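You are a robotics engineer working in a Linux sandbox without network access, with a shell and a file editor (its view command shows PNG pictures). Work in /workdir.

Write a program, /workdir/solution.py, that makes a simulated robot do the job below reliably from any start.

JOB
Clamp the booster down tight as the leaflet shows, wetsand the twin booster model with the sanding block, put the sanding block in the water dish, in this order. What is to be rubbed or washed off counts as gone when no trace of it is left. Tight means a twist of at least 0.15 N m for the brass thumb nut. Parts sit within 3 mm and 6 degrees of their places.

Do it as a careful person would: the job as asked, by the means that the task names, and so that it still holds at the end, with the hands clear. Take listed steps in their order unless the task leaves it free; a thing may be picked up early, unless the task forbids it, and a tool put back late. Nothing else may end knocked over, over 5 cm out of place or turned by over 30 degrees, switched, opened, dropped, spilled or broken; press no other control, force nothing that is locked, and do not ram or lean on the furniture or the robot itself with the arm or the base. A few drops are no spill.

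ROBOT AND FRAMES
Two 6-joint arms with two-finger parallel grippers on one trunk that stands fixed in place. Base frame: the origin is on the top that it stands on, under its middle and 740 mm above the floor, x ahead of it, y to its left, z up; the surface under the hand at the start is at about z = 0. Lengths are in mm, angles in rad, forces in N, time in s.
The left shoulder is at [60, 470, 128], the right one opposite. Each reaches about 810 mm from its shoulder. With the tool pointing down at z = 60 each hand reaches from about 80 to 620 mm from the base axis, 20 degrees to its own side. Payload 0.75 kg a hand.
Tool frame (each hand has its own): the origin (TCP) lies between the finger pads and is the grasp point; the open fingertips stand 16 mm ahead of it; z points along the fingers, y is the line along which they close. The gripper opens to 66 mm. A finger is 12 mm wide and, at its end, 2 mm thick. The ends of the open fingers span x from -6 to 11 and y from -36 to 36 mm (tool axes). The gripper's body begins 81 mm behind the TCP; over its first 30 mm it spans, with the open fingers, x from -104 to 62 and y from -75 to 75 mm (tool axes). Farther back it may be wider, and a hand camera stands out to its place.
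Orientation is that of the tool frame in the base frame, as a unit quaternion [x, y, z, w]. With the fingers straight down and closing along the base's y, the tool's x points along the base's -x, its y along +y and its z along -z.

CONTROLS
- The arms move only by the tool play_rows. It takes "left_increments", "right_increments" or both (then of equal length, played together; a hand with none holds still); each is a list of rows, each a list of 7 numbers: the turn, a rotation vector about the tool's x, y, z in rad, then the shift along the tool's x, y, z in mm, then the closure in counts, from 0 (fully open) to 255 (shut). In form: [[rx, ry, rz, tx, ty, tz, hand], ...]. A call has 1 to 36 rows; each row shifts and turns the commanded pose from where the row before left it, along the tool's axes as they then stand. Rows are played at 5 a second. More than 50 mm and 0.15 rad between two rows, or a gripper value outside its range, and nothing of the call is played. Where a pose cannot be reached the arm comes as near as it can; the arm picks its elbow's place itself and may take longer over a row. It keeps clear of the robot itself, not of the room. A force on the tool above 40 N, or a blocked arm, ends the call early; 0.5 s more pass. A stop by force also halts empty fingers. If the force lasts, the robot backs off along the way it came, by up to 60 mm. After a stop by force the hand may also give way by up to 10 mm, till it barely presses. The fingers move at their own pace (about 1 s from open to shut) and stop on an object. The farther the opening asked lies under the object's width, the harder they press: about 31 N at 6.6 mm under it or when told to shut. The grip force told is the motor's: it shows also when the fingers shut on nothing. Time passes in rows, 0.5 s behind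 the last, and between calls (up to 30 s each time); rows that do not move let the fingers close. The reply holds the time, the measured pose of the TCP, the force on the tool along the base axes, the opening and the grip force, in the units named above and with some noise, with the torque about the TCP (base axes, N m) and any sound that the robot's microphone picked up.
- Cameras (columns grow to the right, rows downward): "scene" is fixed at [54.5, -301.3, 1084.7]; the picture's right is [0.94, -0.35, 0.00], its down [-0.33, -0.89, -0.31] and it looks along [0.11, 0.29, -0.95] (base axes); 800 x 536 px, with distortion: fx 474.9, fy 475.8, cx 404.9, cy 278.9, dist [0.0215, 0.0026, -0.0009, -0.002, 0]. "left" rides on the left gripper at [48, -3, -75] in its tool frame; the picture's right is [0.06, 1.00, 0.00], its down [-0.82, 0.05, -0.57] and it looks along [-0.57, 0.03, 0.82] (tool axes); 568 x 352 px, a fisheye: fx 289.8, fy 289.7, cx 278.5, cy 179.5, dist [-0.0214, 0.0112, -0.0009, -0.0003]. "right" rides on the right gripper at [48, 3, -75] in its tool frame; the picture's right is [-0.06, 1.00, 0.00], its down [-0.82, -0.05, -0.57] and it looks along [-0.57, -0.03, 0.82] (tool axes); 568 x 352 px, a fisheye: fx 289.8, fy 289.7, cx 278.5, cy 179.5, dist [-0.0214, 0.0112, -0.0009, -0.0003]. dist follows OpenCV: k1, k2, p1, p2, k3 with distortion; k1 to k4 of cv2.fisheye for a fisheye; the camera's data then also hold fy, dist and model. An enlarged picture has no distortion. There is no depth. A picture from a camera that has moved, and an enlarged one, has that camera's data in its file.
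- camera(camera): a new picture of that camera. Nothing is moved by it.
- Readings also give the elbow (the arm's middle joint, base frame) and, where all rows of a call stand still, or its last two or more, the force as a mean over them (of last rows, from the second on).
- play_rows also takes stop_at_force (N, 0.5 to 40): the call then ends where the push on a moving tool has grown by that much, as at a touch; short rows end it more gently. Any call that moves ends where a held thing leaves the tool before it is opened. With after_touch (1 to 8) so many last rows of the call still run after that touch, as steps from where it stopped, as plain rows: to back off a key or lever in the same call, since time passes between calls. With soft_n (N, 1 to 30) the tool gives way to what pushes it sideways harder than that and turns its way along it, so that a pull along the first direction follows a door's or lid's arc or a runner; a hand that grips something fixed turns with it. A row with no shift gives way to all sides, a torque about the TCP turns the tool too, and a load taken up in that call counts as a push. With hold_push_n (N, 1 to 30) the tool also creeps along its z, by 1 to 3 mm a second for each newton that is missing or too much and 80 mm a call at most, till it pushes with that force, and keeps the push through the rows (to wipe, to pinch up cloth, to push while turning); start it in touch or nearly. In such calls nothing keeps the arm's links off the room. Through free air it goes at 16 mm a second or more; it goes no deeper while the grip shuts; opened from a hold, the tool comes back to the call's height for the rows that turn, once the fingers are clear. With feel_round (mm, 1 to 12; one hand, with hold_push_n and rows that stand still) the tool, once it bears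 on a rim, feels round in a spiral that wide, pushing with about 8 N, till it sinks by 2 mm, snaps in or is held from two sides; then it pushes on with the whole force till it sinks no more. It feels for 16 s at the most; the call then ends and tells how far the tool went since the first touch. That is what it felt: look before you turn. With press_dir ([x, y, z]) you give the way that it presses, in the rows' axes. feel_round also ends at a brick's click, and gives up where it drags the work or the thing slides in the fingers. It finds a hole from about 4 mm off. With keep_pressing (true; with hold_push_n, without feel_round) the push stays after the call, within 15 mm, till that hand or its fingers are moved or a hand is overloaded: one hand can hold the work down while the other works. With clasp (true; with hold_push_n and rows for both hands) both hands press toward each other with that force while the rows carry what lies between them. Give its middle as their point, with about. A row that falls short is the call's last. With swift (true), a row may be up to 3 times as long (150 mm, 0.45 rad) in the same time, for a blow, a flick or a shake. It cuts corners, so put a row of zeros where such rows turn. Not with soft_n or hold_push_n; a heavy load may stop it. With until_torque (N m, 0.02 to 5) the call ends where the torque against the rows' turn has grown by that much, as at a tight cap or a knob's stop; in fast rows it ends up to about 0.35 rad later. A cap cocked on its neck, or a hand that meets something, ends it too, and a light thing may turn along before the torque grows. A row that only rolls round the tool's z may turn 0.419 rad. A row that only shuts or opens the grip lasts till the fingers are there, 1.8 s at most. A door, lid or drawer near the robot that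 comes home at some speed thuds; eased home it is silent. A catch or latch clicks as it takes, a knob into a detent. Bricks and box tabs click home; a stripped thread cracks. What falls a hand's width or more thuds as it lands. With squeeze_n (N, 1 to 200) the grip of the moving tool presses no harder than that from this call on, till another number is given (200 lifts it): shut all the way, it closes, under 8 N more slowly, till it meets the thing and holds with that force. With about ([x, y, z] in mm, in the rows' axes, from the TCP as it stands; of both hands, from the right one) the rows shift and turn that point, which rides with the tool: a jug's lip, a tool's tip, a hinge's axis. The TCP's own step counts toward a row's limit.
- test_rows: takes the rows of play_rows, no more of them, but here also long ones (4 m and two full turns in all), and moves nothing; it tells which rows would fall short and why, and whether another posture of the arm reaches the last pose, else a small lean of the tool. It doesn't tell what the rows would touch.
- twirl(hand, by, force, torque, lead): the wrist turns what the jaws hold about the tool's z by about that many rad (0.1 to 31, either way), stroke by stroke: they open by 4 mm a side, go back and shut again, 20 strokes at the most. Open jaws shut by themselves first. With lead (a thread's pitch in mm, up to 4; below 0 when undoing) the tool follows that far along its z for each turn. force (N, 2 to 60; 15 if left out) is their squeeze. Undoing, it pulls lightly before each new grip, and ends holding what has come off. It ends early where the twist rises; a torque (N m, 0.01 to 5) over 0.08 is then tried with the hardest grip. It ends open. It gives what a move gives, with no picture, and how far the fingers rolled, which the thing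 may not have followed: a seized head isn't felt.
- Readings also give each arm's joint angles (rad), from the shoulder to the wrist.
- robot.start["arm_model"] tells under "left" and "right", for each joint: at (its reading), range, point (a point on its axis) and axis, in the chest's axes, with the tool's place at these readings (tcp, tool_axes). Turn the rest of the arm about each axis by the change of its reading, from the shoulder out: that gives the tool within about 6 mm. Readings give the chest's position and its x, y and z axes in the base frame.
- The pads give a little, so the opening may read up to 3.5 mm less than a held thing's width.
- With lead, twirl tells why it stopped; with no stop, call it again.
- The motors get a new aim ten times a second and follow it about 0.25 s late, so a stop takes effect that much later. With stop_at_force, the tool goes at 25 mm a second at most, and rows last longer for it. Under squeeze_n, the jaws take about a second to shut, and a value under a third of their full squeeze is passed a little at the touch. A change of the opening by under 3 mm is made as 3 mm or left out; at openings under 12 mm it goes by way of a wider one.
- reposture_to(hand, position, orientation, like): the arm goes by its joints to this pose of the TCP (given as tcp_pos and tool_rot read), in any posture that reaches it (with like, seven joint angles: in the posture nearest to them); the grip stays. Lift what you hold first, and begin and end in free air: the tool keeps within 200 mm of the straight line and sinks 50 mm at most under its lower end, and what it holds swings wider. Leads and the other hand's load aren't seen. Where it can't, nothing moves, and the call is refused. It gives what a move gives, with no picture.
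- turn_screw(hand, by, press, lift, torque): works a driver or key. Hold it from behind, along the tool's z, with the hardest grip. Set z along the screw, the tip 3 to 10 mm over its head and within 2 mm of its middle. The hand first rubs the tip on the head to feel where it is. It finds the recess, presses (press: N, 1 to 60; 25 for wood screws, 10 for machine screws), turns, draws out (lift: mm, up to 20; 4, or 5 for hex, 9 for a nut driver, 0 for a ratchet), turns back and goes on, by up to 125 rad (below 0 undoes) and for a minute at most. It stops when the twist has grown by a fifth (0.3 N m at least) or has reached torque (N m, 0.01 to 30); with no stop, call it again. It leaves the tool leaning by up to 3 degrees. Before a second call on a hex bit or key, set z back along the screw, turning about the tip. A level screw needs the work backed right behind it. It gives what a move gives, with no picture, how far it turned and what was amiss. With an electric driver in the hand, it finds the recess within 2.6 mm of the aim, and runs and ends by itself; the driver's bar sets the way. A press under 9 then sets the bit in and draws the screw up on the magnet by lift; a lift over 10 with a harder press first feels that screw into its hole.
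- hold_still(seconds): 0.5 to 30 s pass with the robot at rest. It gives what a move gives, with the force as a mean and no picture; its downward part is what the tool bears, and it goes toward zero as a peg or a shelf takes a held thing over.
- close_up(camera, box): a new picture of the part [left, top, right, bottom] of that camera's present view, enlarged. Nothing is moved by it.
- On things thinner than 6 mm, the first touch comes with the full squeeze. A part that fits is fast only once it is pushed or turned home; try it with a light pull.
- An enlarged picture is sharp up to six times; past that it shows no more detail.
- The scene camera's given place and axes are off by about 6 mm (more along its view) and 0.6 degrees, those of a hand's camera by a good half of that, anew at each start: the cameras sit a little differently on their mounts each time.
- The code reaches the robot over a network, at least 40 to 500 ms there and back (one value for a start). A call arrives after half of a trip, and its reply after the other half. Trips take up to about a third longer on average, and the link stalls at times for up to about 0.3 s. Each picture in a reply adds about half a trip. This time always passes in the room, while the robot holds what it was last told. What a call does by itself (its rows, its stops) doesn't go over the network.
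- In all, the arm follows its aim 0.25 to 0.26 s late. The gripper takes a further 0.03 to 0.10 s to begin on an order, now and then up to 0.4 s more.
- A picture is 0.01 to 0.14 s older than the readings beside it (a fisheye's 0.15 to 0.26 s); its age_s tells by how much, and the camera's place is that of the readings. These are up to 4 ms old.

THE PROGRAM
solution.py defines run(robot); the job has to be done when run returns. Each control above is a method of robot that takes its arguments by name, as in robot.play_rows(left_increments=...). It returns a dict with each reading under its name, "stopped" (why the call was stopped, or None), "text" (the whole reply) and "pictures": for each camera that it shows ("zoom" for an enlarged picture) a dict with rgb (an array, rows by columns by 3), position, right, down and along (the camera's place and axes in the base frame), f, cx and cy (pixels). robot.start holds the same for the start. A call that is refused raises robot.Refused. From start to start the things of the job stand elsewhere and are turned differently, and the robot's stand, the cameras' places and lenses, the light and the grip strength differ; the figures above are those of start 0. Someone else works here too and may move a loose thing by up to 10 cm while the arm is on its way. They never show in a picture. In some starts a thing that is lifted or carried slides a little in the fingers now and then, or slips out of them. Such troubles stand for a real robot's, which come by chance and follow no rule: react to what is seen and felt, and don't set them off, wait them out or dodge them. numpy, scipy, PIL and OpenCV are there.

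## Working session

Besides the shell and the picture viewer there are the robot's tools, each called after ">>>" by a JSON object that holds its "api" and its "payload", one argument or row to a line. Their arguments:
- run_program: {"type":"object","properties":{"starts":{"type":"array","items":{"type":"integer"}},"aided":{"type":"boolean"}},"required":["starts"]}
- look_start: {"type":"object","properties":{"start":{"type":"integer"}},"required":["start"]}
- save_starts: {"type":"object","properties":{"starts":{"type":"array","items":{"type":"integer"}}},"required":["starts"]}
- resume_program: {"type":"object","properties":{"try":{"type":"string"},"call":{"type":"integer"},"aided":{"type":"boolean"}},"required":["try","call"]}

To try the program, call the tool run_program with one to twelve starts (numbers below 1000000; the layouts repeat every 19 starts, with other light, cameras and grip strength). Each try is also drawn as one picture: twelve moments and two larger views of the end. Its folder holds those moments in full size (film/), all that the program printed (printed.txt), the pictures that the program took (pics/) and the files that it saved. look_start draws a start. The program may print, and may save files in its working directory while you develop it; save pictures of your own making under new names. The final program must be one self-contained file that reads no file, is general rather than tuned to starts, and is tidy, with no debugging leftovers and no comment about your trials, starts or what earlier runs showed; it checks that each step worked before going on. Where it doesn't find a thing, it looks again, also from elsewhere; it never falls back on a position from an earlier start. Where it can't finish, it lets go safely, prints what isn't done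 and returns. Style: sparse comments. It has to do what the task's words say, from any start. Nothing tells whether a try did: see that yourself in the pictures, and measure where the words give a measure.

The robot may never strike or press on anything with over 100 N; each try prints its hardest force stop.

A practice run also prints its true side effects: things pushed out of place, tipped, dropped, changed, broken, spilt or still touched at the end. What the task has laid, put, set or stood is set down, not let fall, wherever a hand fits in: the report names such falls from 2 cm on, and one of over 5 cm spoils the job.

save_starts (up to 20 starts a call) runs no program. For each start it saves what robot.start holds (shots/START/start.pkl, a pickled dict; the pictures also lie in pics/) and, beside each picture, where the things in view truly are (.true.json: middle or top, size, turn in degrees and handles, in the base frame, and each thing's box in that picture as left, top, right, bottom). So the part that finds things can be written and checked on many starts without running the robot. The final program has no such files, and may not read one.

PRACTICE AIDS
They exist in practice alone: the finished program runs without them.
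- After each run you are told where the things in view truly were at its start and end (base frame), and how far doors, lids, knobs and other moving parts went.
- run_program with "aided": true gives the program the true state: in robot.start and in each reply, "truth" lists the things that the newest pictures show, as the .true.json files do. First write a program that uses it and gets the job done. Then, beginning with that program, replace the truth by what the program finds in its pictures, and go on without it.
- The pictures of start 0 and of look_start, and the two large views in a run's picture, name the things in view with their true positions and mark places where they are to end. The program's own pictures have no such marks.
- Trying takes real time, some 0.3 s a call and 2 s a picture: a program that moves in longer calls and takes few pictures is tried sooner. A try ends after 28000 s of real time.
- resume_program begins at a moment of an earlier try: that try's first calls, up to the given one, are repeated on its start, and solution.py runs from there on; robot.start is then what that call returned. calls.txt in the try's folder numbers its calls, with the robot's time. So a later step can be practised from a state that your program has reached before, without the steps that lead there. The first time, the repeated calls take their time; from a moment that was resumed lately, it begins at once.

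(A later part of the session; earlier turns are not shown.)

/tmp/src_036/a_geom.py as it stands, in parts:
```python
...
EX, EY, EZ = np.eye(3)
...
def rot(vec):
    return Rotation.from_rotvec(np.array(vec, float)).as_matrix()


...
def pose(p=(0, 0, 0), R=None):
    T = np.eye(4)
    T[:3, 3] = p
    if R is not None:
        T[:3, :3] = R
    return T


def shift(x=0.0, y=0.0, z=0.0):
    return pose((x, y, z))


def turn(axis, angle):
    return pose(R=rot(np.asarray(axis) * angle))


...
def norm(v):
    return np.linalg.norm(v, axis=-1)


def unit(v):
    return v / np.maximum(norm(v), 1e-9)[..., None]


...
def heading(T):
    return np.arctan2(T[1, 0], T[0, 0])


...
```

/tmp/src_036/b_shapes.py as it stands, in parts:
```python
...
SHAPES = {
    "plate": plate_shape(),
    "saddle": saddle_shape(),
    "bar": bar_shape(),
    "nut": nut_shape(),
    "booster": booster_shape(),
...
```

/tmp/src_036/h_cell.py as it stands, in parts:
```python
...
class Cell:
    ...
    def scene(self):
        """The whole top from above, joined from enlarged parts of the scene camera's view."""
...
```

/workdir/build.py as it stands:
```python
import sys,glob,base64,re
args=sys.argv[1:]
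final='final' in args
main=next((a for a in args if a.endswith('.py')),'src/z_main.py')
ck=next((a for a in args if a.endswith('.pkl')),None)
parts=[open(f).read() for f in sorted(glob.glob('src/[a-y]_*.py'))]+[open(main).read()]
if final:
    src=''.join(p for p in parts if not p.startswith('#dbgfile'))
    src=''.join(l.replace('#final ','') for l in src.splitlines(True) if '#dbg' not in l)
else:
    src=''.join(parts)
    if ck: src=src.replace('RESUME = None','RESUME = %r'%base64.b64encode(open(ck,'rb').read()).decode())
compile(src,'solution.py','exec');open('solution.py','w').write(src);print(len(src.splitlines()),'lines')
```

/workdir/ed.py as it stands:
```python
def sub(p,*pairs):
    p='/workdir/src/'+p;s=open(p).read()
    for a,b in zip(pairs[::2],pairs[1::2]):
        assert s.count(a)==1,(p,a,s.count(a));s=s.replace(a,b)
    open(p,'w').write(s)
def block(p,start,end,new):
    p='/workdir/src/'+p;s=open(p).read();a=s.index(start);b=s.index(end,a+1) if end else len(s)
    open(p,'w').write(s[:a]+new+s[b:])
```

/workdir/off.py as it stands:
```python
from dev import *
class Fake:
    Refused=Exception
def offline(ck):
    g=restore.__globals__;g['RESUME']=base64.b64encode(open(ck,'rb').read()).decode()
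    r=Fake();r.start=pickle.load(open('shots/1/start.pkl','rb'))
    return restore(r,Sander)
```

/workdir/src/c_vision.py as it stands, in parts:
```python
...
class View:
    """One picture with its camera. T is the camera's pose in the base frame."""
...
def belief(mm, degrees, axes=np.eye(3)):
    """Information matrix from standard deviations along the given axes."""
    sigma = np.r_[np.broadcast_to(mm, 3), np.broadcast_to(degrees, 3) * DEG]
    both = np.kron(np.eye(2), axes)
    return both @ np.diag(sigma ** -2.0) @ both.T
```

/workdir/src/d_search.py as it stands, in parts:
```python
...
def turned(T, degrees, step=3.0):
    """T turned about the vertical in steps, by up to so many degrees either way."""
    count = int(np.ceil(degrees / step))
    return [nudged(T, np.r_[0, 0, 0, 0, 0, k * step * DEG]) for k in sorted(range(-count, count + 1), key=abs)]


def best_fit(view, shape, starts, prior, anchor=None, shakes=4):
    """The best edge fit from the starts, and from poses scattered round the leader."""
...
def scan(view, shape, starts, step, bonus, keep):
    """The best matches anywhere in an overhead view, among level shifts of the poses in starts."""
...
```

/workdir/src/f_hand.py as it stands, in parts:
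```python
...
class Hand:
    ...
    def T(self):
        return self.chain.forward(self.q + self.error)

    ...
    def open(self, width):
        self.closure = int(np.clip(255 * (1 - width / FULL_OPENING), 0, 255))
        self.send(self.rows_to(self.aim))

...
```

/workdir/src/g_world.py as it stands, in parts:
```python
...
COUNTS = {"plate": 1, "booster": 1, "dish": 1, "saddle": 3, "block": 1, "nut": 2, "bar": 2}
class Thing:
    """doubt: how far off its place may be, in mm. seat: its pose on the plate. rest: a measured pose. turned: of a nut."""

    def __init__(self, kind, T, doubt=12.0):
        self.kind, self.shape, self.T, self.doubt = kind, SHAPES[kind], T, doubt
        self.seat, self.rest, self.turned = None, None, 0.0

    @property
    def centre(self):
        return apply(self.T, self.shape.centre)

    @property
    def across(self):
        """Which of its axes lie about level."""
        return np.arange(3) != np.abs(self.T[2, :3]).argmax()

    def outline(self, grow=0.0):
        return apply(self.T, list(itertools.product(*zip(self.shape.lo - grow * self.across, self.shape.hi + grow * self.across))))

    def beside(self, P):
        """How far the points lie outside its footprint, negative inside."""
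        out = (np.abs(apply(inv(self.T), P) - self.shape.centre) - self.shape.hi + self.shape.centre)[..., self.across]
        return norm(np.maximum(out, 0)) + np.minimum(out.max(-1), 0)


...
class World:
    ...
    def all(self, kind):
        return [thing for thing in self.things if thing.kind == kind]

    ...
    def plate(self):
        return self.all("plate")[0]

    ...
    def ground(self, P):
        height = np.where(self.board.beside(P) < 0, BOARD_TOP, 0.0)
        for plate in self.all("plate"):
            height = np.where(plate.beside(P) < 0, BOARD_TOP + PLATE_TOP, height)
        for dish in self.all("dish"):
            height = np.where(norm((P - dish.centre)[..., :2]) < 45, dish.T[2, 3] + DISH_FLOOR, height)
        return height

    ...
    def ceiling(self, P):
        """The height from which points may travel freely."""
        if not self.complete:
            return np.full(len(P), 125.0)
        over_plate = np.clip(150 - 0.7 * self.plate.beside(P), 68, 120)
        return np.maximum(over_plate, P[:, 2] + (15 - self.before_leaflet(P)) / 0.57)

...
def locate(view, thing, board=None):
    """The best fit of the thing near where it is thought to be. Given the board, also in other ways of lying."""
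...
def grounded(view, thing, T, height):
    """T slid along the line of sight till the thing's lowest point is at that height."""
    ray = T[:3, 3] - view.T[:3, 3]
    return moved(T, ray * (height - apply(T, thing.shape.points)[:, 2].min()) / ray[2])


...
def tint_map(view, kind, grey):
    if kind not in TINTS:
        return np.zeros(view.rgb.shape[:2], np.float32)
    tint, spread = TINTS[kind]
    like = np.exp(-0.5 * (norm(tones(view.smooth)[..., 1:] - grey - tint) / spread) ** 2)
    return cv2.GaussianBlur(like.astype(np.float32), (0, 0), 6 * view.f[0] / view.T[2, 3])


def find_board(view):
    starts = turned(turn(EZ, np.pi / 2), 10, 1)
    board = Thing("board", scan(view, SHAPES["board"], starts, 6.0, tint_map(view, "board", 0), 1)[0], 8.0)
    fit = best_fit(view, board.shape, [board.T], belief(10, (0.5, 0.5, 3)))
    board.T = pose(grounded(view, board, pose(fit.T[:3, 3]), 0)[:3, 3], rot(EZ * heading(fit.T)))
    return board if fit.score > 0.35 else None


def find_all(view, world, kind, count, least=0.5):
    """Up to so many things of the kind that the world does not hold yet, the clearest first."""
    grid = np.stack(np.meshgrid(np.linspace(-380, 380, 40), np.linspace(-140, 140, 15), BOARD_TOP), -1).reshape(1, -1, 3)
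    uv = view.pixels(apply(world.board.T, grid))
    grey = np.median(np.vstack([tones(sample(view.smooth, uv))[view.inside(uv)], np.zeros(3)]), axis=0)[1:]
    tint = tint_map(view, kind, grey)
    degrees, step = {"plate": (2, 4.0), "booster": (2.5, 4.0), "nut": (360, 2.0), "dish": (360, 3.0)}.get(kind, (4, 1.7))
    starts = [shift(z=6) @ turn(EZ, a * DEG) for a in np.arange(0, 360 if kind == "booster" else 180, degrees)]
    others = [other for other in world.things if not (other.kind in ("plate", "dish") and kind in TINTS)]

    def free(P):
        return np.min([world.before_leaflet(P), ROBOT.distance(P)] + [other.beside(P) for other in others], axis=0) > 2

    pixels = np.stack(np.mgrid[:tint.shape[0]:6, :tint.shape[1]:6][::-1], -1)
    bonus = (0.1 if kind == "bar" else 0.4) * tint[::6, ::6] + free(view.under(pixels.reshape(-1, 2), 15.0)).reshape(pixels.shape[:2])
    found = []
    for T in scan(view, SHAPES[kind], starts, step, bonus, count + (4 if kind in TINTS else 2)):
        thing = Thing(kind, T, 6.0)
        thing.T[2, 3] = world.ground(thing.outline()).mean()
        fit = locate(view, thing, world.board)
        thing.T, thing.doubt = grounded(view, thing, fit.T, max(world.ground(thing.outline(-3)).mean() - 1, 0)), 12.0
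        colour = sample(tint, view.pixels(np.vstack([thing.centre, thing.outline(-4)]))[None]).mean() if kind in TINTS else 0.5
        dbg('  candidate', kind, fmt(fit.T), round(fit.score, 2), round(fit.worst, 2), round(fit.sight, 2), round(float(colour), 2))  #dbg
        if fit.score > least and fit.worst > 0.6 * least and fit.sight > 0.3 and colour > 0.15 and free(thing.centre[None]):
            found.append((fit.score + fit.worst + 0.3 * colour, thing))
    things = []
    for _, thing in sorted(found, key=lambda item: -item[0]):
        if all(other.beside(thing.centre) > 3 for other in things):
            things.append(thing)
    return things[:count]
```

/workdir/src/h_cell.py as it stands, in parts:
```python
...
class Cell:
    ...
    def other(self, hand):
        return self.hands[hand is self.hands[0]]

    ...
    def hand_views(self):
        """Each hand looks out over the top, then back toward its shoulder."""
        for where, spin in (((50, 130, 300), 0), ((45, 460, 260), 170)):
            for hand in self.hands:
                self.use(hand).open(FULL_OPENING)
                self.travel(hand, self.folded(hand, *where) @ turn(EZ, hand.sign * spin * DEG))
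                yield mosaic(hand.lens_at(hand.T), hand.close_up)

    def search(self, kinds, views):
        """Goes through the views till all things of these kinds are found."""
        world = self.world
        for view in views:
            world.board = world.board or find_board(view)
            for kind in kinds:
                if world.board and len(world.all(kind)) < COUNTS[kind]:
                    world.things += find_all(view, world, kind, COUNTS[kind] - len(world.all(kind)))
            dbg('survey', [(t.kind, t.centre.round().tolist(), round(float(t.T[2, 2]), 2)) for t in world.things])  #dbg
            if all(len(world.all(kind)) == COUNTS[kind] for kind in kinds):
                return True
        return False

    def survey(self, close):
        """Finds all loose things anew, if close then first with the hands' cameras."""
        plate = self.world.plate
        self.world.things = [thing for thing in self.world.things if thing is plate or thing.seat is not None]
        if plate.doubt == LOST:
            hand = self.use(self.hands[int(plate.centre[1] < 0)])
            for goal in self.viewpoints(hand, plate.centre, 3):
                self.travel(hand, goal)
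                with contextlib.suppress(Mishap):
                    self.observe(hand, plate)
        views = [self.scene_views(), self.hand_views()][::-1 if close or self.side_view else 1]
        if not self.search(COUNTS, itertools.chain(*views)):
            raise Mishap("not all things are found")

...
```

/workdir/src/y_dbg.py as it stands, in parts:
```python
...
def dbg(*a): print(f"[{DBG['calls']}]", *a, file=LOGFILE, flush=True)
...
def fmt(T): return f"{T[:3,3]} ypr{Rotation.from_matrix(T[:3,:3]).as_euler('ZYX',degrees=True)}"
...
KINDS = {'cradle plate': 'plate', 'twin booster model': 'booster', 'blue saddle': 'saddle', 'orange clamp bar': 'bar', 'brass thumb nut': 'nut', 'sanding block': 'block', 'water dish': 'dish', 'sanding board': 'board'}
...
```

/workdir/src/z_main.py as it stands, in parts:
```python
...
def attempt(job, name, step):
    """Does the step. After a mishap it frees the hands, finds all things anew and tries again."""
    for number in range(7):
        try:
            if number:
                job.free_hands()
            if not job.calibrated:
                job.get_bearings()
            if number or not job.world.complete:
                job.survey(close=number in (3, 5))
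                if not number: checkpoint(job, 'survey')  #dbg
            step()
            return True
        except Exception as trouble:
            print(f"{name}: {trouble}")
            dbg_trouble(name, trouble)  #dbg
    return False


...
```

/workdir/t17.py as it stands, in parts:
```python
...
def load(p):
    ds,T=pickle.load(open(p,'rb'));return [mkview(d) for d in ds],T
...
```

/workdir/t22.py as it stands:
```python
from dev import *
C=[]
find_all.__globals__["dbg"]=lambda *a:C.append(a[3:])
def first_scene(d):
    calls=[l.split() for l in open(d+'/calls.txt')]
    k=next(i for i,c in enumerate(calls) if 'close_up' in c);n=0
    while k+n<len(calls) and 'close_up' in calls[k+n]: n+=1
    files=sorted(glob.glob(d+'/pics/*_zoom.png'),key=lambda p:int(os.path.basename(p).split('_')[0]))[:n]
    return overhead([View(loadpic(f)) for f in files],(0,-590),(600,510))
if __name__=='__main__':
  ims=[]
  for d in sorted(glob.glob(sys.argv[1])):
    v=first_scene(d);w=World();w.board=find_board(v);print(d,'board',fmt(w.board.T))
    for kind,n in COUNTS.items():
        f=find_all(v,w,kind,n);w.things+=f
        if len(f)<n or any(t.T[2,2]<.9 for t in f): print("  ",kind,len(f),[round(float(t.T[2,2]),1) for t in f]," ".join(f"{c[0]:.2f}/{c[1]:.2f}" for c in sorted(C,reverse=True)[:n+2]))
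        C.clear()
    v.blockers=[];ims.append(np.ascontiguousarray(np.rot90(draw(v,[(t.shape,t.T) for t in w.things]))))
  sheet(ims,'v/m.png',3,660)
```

View /workdir/v/m.png

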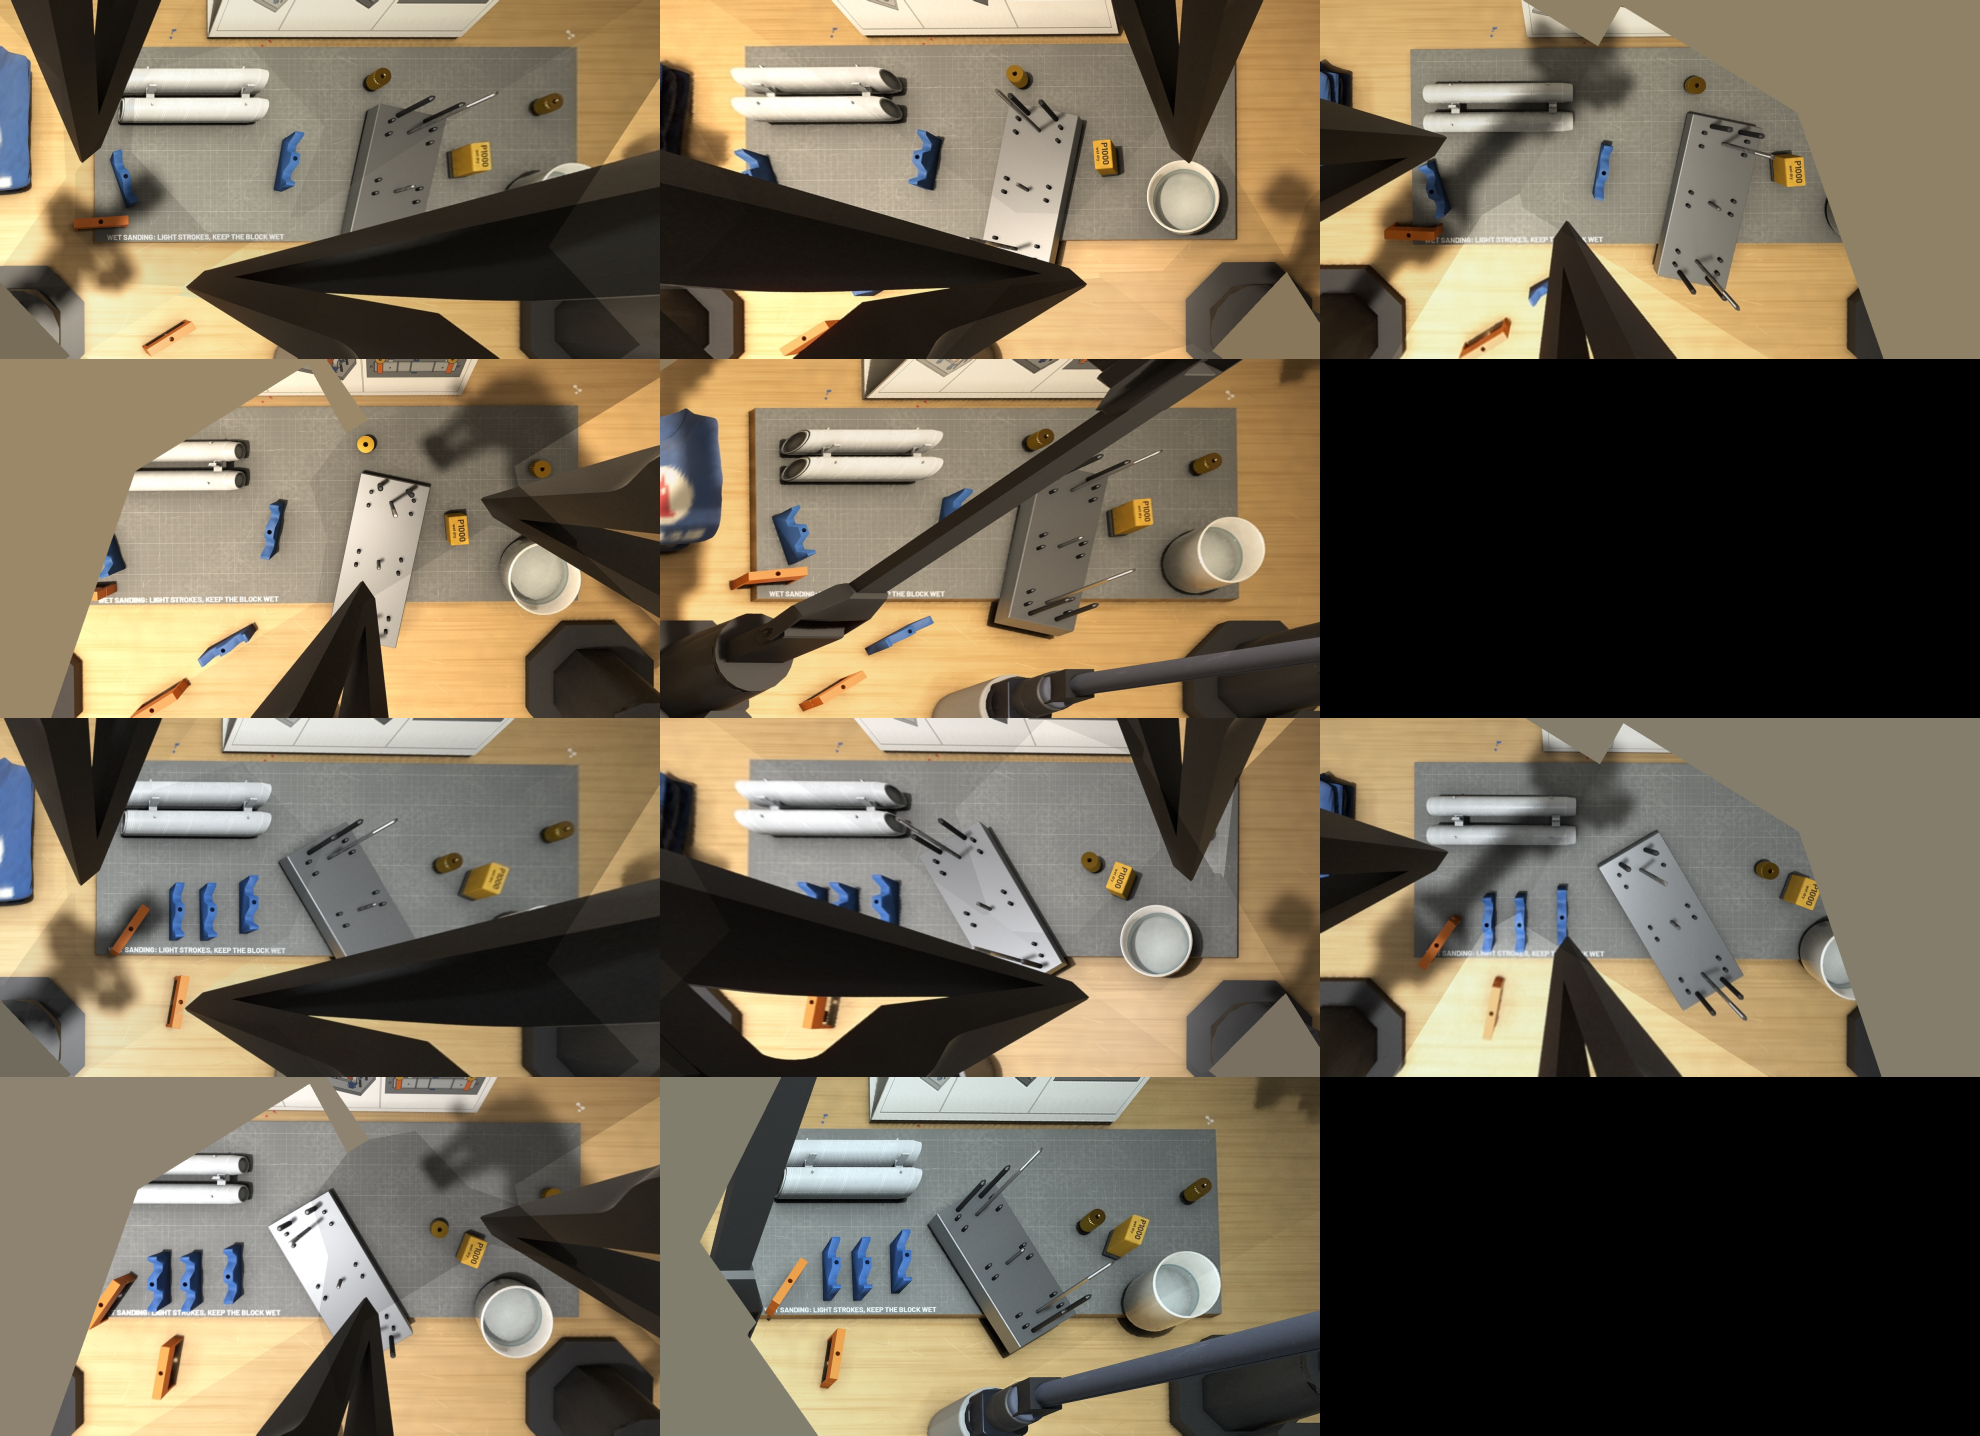

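```bash
cd /workdir && cat > t29.py <<'E'
from off import *
C=[]
def truth(s):
    tr=json.load(open(glob.glob(f'shots/{s}/pics/*scene.true.json')[0]));tr=tr if isinstance(tr,list) else tr['things']
    return [(KINDS[t['name']],np.array(t['centre']),t['yaw']) for t in tr if t['name'] in KINDS]
for s in sys.argv[1:]:
    d=f'runs/042_start{s}';c=offline(glob.glob(d+'/ck_*.pkl')[0]);w=c.world;tr=truth(s)
    find_all.__globals__["dbg"]=lambda *a:C.append(a[3:])
    off=w.plate.centre-[t for t in tr if t[0]=='plate'][0][1];print('==',s,'plate off',off)
    for k,f in enumerate(sorted(glob.glob(d+'/view_*.pkl'))[:5]):
        v=View(pickle.load(open(f,'rb')));t0=time.time();w.things=w.things[:1];out=[]
        for kind,n in COUNTS.items():
            if kind=='plate': continue
            C.clear();fs=find_all(v,w,kind,n);w.things+=fs
            for th in fs:
                e=min(((th.centre-off-t[1])[:2] for t in tr if t[0]==kind),key=norm)
                fit=locate(v,Thing(kind,th.T,3))
                out.append(f"{kind[:3]} {norm(e):.0f}{'!!!' if norm(e)>12 else ''}{'' if th.T[2,2]>.9 else ' ROLLED'} {fit.score:.2f}")
        print(k,round(time.time()-t0),'s',', '.join(out),flush=True)
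E
(python t29.py 109 202 222 > /tmp/a.txt 2>&1 &) ; python t29.py 223 2 13 > /tmp/b.txt 2>&1; sleep 20; cat /tmp/a.txt /tmp/b.txt
```

```text
== 109 plate off [ 1.  -1.6 -1.3]
0 34 s boo 4 0.77, sad 3 0.88, sad 3 0.87, sad 3 0.86, blo 8 0.63, nut 9 0.53, bar 3 0.94, bar 3 0.78
1 35 s boo 1 0.62, dis 1 0.72, blo 3 0.78, nut 3 0.77
2 41 s boo 2 0.79, sad 3 0.67, sad 2 0.58, sad 2 0.68, blo 0 0.74, nut 0 0.81, bar 2 0.76, bar 317!!! 0.45
3 39 s dis 2 0.64, sad 2 0.74, sad 3 0.73, sad 3 0.72, blo 1 0.78, nut 1 0.81, bar 3 0.72, bar 9 0.65
4 29 s dis 26!!! 0.56, sad 17!!! 0.81, sad 21!!! 0.80, sad 19!!! 0.80, blo 36!!! 0.83, nut 37!!! 0.69, nut 47!!! 0.61, bar 11 0.93, bar 14!!! 0.81
== 202 plate off [-3.3  1.5 -0.8]
0 35 s boo 6 0.78, sad 4 0.85, sad 4 0.86, blo 8 0.67, nut 7 0.73, nut 13!!! 0.53, bar 5 0.89, bar 4 0.81
1 34 s boo 3 0.71, dis 2 0.72, sad 2 0.76, blo 1 0.78, nut 2 0.78, bar 658!!! 0.53
2 40 s boo 2 0.80, sad 2 0.77, sad 1 0.82, blo 3 0.81, nut 1 0.81, bar 3 0.76, bar 3 0.55
3 37 s dis 2 0.51, sad 3 0.85, sad 1 0.77, blo 2 0.83, nut 2 0.95, nut 3 0.67, bar 2 0.80, bar 508!!! 0.50
4 24 s boo 12 0.80, dis 8 0.62, sad 9 0.79, sad 9 0.75, blo 10 0.81, nut 13!!! 0.69, nut 13!!! 0.61, bar 9 0.82, bar 15!!! 0.76
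== 222 plate off [-6.   4.1 -1.2]
0 35 s sad 4 0.81, blo 2 0.64, nut 8 0.54, bar 3 0.84, bar 4 0.87
1 35 s boo 5 0.64, dis 4 0.74, sad 5 0.54, nut 0 0.76
2 41 s boo 1 0.64, sad 3 0.62, sad 5 0.58, nut 3 0.72, bar 3 0.60
3 40 s dis 3 0.65, sad 2 0.72, sad 4 0.62, blo 2 0.61, nut 4 0.94, nut 483!!! ROLLED 0.56, bar 4 0.78, bar 428!!! 0.54
4 29 s dis 5 0.63, sad 6 0.88, sad 8 0.76, blo 6 0.67, nut 1 0.76, nut 1 0.67, bar 6 0.77, bar 4 0.68
== 223 plate off [ 0.2  0.3 -3.3]
0 36 s boo 5 0.82, sad 5 0.90, sad 5 0.89, sad 6 0.89, blo 21!!! 0.72, nut 20!!! 0.60, bar 5 0.96, bar 7 0.83
1 36 s boo 7 0.69, dis 1 0.71, sad 8 0.70, sad 8 0.62, sad 9 0.52, blo 4 0.80, nut 5 0.81
2 41 s boo 3 0.81, sad 2 0.77, sad 3 0.77, sad 2 0.69, nut 2 0.85, bar 4 0.80, bar 5 0.62
3 39 s dis 4 0.67, sad 4 0.81, sad 6 0.78, sad 7 0.75, blo 2 0.83, nut 1 0.81, bar 6 0.77, bar 11 0.68
4 30 s dis 3 0.68, sad 7 0.89, sad 7 0.60, blo 4 0.85, nut 5 0.85, nut 4 0.76, bar 8 0.81
== 2 plate off [ 5.2 -2.  -1.4]
0 37 s boo 4 0.70, sad 3 0.75, blo 612!!! 0.54, nut 5 0.69, nut 12 0.57, bar 3 0.84
1 34 s dis 3 0.71, blo 431!!! ROLLED 0.52, nut 5 0.66
2 41 s boo 2 0.63, sad 0 0.61, blo 3 0.58, nut 1 0.82, bar 8 ROLLED 0.57
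3 44 s dis 5 0.63, sad 2 0.70, sad 5 0.66, blo 1 0.66, bar 3 0.73
4 25 s boo 1 0.83, dis 3 0.77, sad 2 0.83, sad 2 0.83, sad 2 0.78, blo 1 0.92, nut 1 0.81, nut 3 0.78, bar 3 ROLLED 0.81, bar 2 0.64
== 13 plate off [-4.6  2.  -0.8]
0 34 s sad 3 0.88, sad 1 0.62, nut 8 0.73, nut 11 0.54, bar 2 0.88, bar 3 0.91
1 34 s dis 3 0.71, nut 2 0.67
2 41 s boo 2 0.72, dis 9 0.51, sad 2 0.77, sad 6 0.73, sad 4 0.59, nut 4 0.76, bar 3 0.75, bar 4 0.51
3 45 s dis 2 0.59, sad 3 0.57, sad 5 0.55, nut 3 0.92, nut 485!!! ROLLED 0.53, bar 5 0.66, bar 430!!! 0.55
4 23 s boo 1 0.85, dis 2 0.77, sad 2 0.95, sad 2 0.92, sad 2 0.87, blo 0 0.87, nut 1 0.84, nut 3 0.81, bar 2 0.89, bar 2 0.76
```

```bash
cd /workdir && cat > e.py <<'E'
from ed import sub, block
block('g_world.py','def find_board(','def find_all(','''def find_board(view):
    starts = [T for z in (0, -12, 12) for T in turned(shift(z=z) @ turn(EZ, np.pi / 2), 10, 1)]
    board = Thing("board", scan(view, SHAPES["board"], starts, 6.0, tint_map(view, "board", 0), 1)[0], 8.0)
    fit = best_fit(view, board.shape, [board.T], belief(10, (1, 1, 3)))
    dbg('board', fmt(fit.T), round(fit.score, 2))  #dbg
    board.T = pose(grounded(view, board, pose(fit.T[:3, 3]), 0)[:3, 3], rot(EZ * heading(fit.T)))
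    return board if fit.score > 0.35 else None


''')
sub('g_world.py','''    """Up to so many things of the kind that the world does not hold yet, the clearest first."""''',
'''    """Up to so many things of the kind that the world does not hold yet, each with the score of its fit."""''',
'''count, least=0.5):''','''count):''',
'''for other in others], axis=0) > 2''','''- 3 for other in others], axis=0) > 2''',
'''        thing.T, thing.doubt = grounded(view, thing, fit.T, max(world.ground(thing.outline(-3)).mean() - 1, 0)), 12.0
''','''        thing.T = grounded(view, thing, fit.T, max(world.ground(thing.outline(-3)).mean() - 1, 0))
        thing.doubt = 11 / unit(view.T[:3, 3] - thing.centre)[2]
''',
'''fit.score > least and fit.worst > 0.6 * least and''','''fit.score > 0.5 and fit.worst > 0.3 and''',
'''0.3 * colour, thing))''','''0.3 * colour, fit.score, thing))''',
'''    for _, thing in sorted(found, key=lambda item: -item[0]):
        if all(other.beside(thing.centre) > 3 for other in things):
            things.append(thing)
''','''    for _, score, thing in sorted(found, key=lambda item: -item[0]):
        if all(other.beside(thing.centre) > 3 for other, _ in things):
            things.append((thing, score))
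''',
'''    @property
    def complete(self):
        return len(self.things) == sum(COUNTS.values())
''','''    def missing(self, *kinds):
        return sum(COUNTS[kind] - len(self.all(kind)) for kind in kinds or COUNTS)
''','if not self.complete:','if self.missing():')
sub('z_main.py','not job.world.complete','job.world.missing()')
block('h_cell.py','    def search(','    def survey(','''    def search(self, kinds, views):
        """Goes through the views till all things of these kinds are found. Faint or far ones count only at the end."""
        world, unsure = self.world, []
        for view in views:
            world.board = world.board or find_board(view)
            for kind in filter(world.missing, kinds if world.board else []):
                for thing, score in find_all(view, world, kind, world.missing(kind)):
                    if score > 0.6 and thing.doubt < 20:
                        world.things.append(thing)
                    else:
                        unsure.append((score, thing))
            dbg('survey', len(unsure), [(t.kind, t.centre.round().tolist(), round(float(t.T[2, 2]), 2)) for t in world.things])  #dbg
            if not world.missing(*kinds):
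                return True
        for _, thing in sorted(unsure, key=lambda item: -item[0]):
            if world.missing(thing.kind) and all(other.beside(thing.centre) > thing.doubt / 2 for other in world.all(thing.kind)):
                world.things.append(thing)
        return not world.missing(*kinds)

''')
sub('h_cell.py','''(((50, 130, 300), 0), ((45, 460, 260), 170)):''','''(((50, 130, 300), 0), ((45, 460, 260), 170), ((10, 130, 300), 0), ((85, 130, 300), 0)):''',
'''"""Each hand looks out over the top, then back toward its shoulder."""''','''"""Each hand looks out over the top from several sides, and once back toward its shoulder."""''')
E
python e.py; cat > t30.py <<'E'
from off import *
def truth(s):
    tr=json.load(open(glob.glob(f'shots/{s}/pics/*scene.true.json')[0]));tr=tr if isinstance(tr,list) else tr['things']
    return [(KINDS[t['name']],np.array(t['centre']),t['yaw']) for t in tr if t['name'] in KINDS]
for s in sys.argv[1:]:
    d=f'runs/042_start{s}';c=offline(glob.glob(d+'/ck_*.pkl')[0]);w=c.world;tr=truth(s)
    views=[View(pickle.load(open(f,'rb'))) for f in sorted(glob.glob(d+'/view_*.pkl'))[:5]]
    G=find_all.__globals__;G['dbg']=print
    b=find_board(views[4]);print(b and fmt(b.T))
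    G["dbg"]=lambda *a:print(a[0],a[1],len(a[2]),end='; ') if a[0]=='survey' else None
    off=w.plate.centre-[t for t in tr if t[0]=='plate'][0][1];print('==',s,'plate off',off)
    t0=time.time();print(c.search(COUNTS,views),round(time.time()-t0))
    print(', '.join(f"{th.kind} {norm(min(((th.centre-off-t[1])[:2] for t in tr if t[0]==th.kind),key=norm)):.0f}/{th.doubt:.0f}" for th in w.things))
E
(python t30.py 109 202 222 > /tmp/a.txt 2>&1 &) ; python t30.py 223 2 13 > /tmp/b.txt 2>&1; sleep 5; cat /tmp/a.txt /tmp/b.txt
```

```text
board [354.6 -28.9  -7.7] ypr[90.7 -0.5  0.5] 0.33
None
== 109 plate off [ 1.  -1.6 -1.3]
survey 2 7; survey 2 10; survey 2 10; survey 2 10; survey 3 10; True 46
plate 0/3, booster 4/16, saddle 3/13, saddle 3/14, saddle 3/15, bar 3/12, bar 3/12, dish 1/12, block 3/13, nut 3/14, nut 37/25
board [357.  -48.3  -5.8] ypr[90.   0.1  0.4] 0.55
p=[352.1 -37.6   0. ] ypr=[90.  0.  0.]
== 202 plate off [-3.3  1.5 -0.8]
survey 3 6; survey 3 9; survey 3 9; survey 3 11; True 65
plate 0/3, booster 6/16, saddle 4/17, saddle 4/13, bar 5/12, bar 4/12, dish 2/12, block 1/14, nut 2/18, saddle 1/17, nut 3/14
board [352.9   6.8   0.5] ypr[89.8  0.2 -0.4] 0.63
p=[353.2   6.2   0. ] ypr=[89.8  0.   0. ]
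== 222 plate off [-6.   4.1 -1.2]
survey 1 5; survey 3 7; survey 4 8; survey 4 9; survey 5 10; True 96
plate 0/3, saddle 4/12, block 2/15, bar 3/12, bar 4/12, dish 4/12, nut 0/17, booster 1/12, saddle 2/19, saddle 8/18, nut 1/22
board [358.3 -44.7  -0.6] ypr[89.6  0.5  0. ] 0.68
p=[358.  -44.2   0. ] ypr=[89.6  0.   0. ]
== 223 plate off [ 0.2  0.3 -3.3]
survey 2 7; survey 2 10; survey 2 10; survey 2 10; survey 2 11; True 48
plate 0/3, booster 5/16, saddle 5/13, saddle 5/14, saddle 6/15, bar 5/12, bar 7/12, dish 1/12, block 4/13, nut 5/14, nut 4/18
board [313.3  -3.4   6.2] ypr[90.1  0.1  0.1] 0.74
p=[315.2  -2.1   0. ] ypr=[90.1  0.   0. ]
== 2 plate off [ 5.2 -2.  -1.4]
survey 2 6; survey 2 7; survey 3 8; survey 3 10; survey 3 11; True 91
plate 0/3, booster 4/15, saddle 3/12, nut 5/18, bar 3/12, bar 2/12, dish 3/12, saddle 0/18, saddle 2/17, block 1/15, nut 3/12
board [354.4   1.4   1.8] ypr[89.7 -0.1 -0. ] 0.73
p=[354.9   1.7   0. ] ypr=[89.7  0.   0. ]
== 13 plate off [-4.6  2.  -0.8]
survey 2 5; survey 2 7; survey 2 9; survey 2 9; survey 2 11; True 112
plate 0/3, saddle 3/12, saddle 1/13, bar 2/12, bar 3/12, dish 3/13, nut 2/17, booster 2/12, saddle 6/16, block 0/11, nut 3/12
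```

```bash
cd /workdir && sed -i 's/return board if fit.score > 0.35 else None/return board if fit.score > 0.28 else None/' src/g_world.py && cat > t31.py <<'E'
from off import *
from t22 import first_scene
G=find_all.__globals__
c=offline(glob.glob('runs/042_start109/ck_*.pkl')[0]);w=c.world
if sys.argv[1]=='a':
    G['dbg']=print;w.things=[];w.board=None
    print(c.search(['plate'],[View(pickle.load(open('runs/042_start109/view_4.pkl','rb')))]))
G["dbg"]=lambda *a:print(a[0],a[1],len(a[2]),end='; ') if a[0]=='survey' else None
for d in sorted(glob.glob('runs/036*'))[sys.argv[1]=='a'::2]:
    w.things=[];w.board=None;print(d,c.search(COUNTS,[first_scene(d)]),flush=True)
E
sed -i 's/^find_all.__globals__.*//' t22.py
(python t31.py a > /tmp/a.txt 2>&1 &) ; python t31.py b > /tmp/b.txt 2>&1; sleep 15; cat /tmp/a.txt /tmp/b.txt
```

```text
board [354.6 -28.9  -7.7] ypr[90.7 -0.5  0.5] 0.33
  candidate plate [283.5 -62.7  -9.7] ypr[31.3  0.4  0.9] 0.83 0.78 0.96 0.5
  candidate plate [450.1 169.3  -2.1] ypr[90.6 -0.5 -3.2] 0.22 0.04 0.96 0.5
  candidate plate [248.2 117.5  10.2] ypr[90.6 -0.5 -0.2] 0.2 0.09 0.95 0.5
survey 1 []
True
survey 0 11; runs/036_start101 True
survey 1 10; runs/036_start103 True
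survey 0 11; runs/036_start105 True
survey 0 11; runs/036_start107 True
survey 4 5; runs/036_start109 False
survey 0 11; runs/036_start111 True
survey 0 11; runs/036_start100 True
survey 0 11; runs/036_start102 True
survey 0 11; runs/036_start104 True
survey 0 11; runs/036_start106 True
survey 0 11; runs/036_start108 True
survey 0 11; runs/036_start110 True
```

```bash
cd /workdir && cat > e.py <<'E'
from ed import sub, block
block('k_sanding.py','    shares = np.zeros((2, 5))','class Sander','''    found, full = np.zeros((2, 2, 5))
    for tube, k in np.ndindex(full.shape):
        first, second = before[:, tube, 9:-9, 12 + 78 * k:90 + 78 * k]
        match = cv2.matchTemplate(after[:, tube, :, 78 * k:102 + 78 * k].mean(0), (first + second) / 2, cv2.TM_CCORR)
        found[tube, k], full[tube, k] = match.max(), (first * second).sum()
    dbg('specks', full.round(2).tolist())  #dbg
    return found / np.maximum(full, 0.4 * np.abs(full).mean() + 1e-6)


''')
E
python e.py; python build.py; python -m pyflakes solution.py 2>/dev/null | head; rm -rf /tmp/src_043; cp -r src /tmp/src_043
```

```text
2059 lines
```

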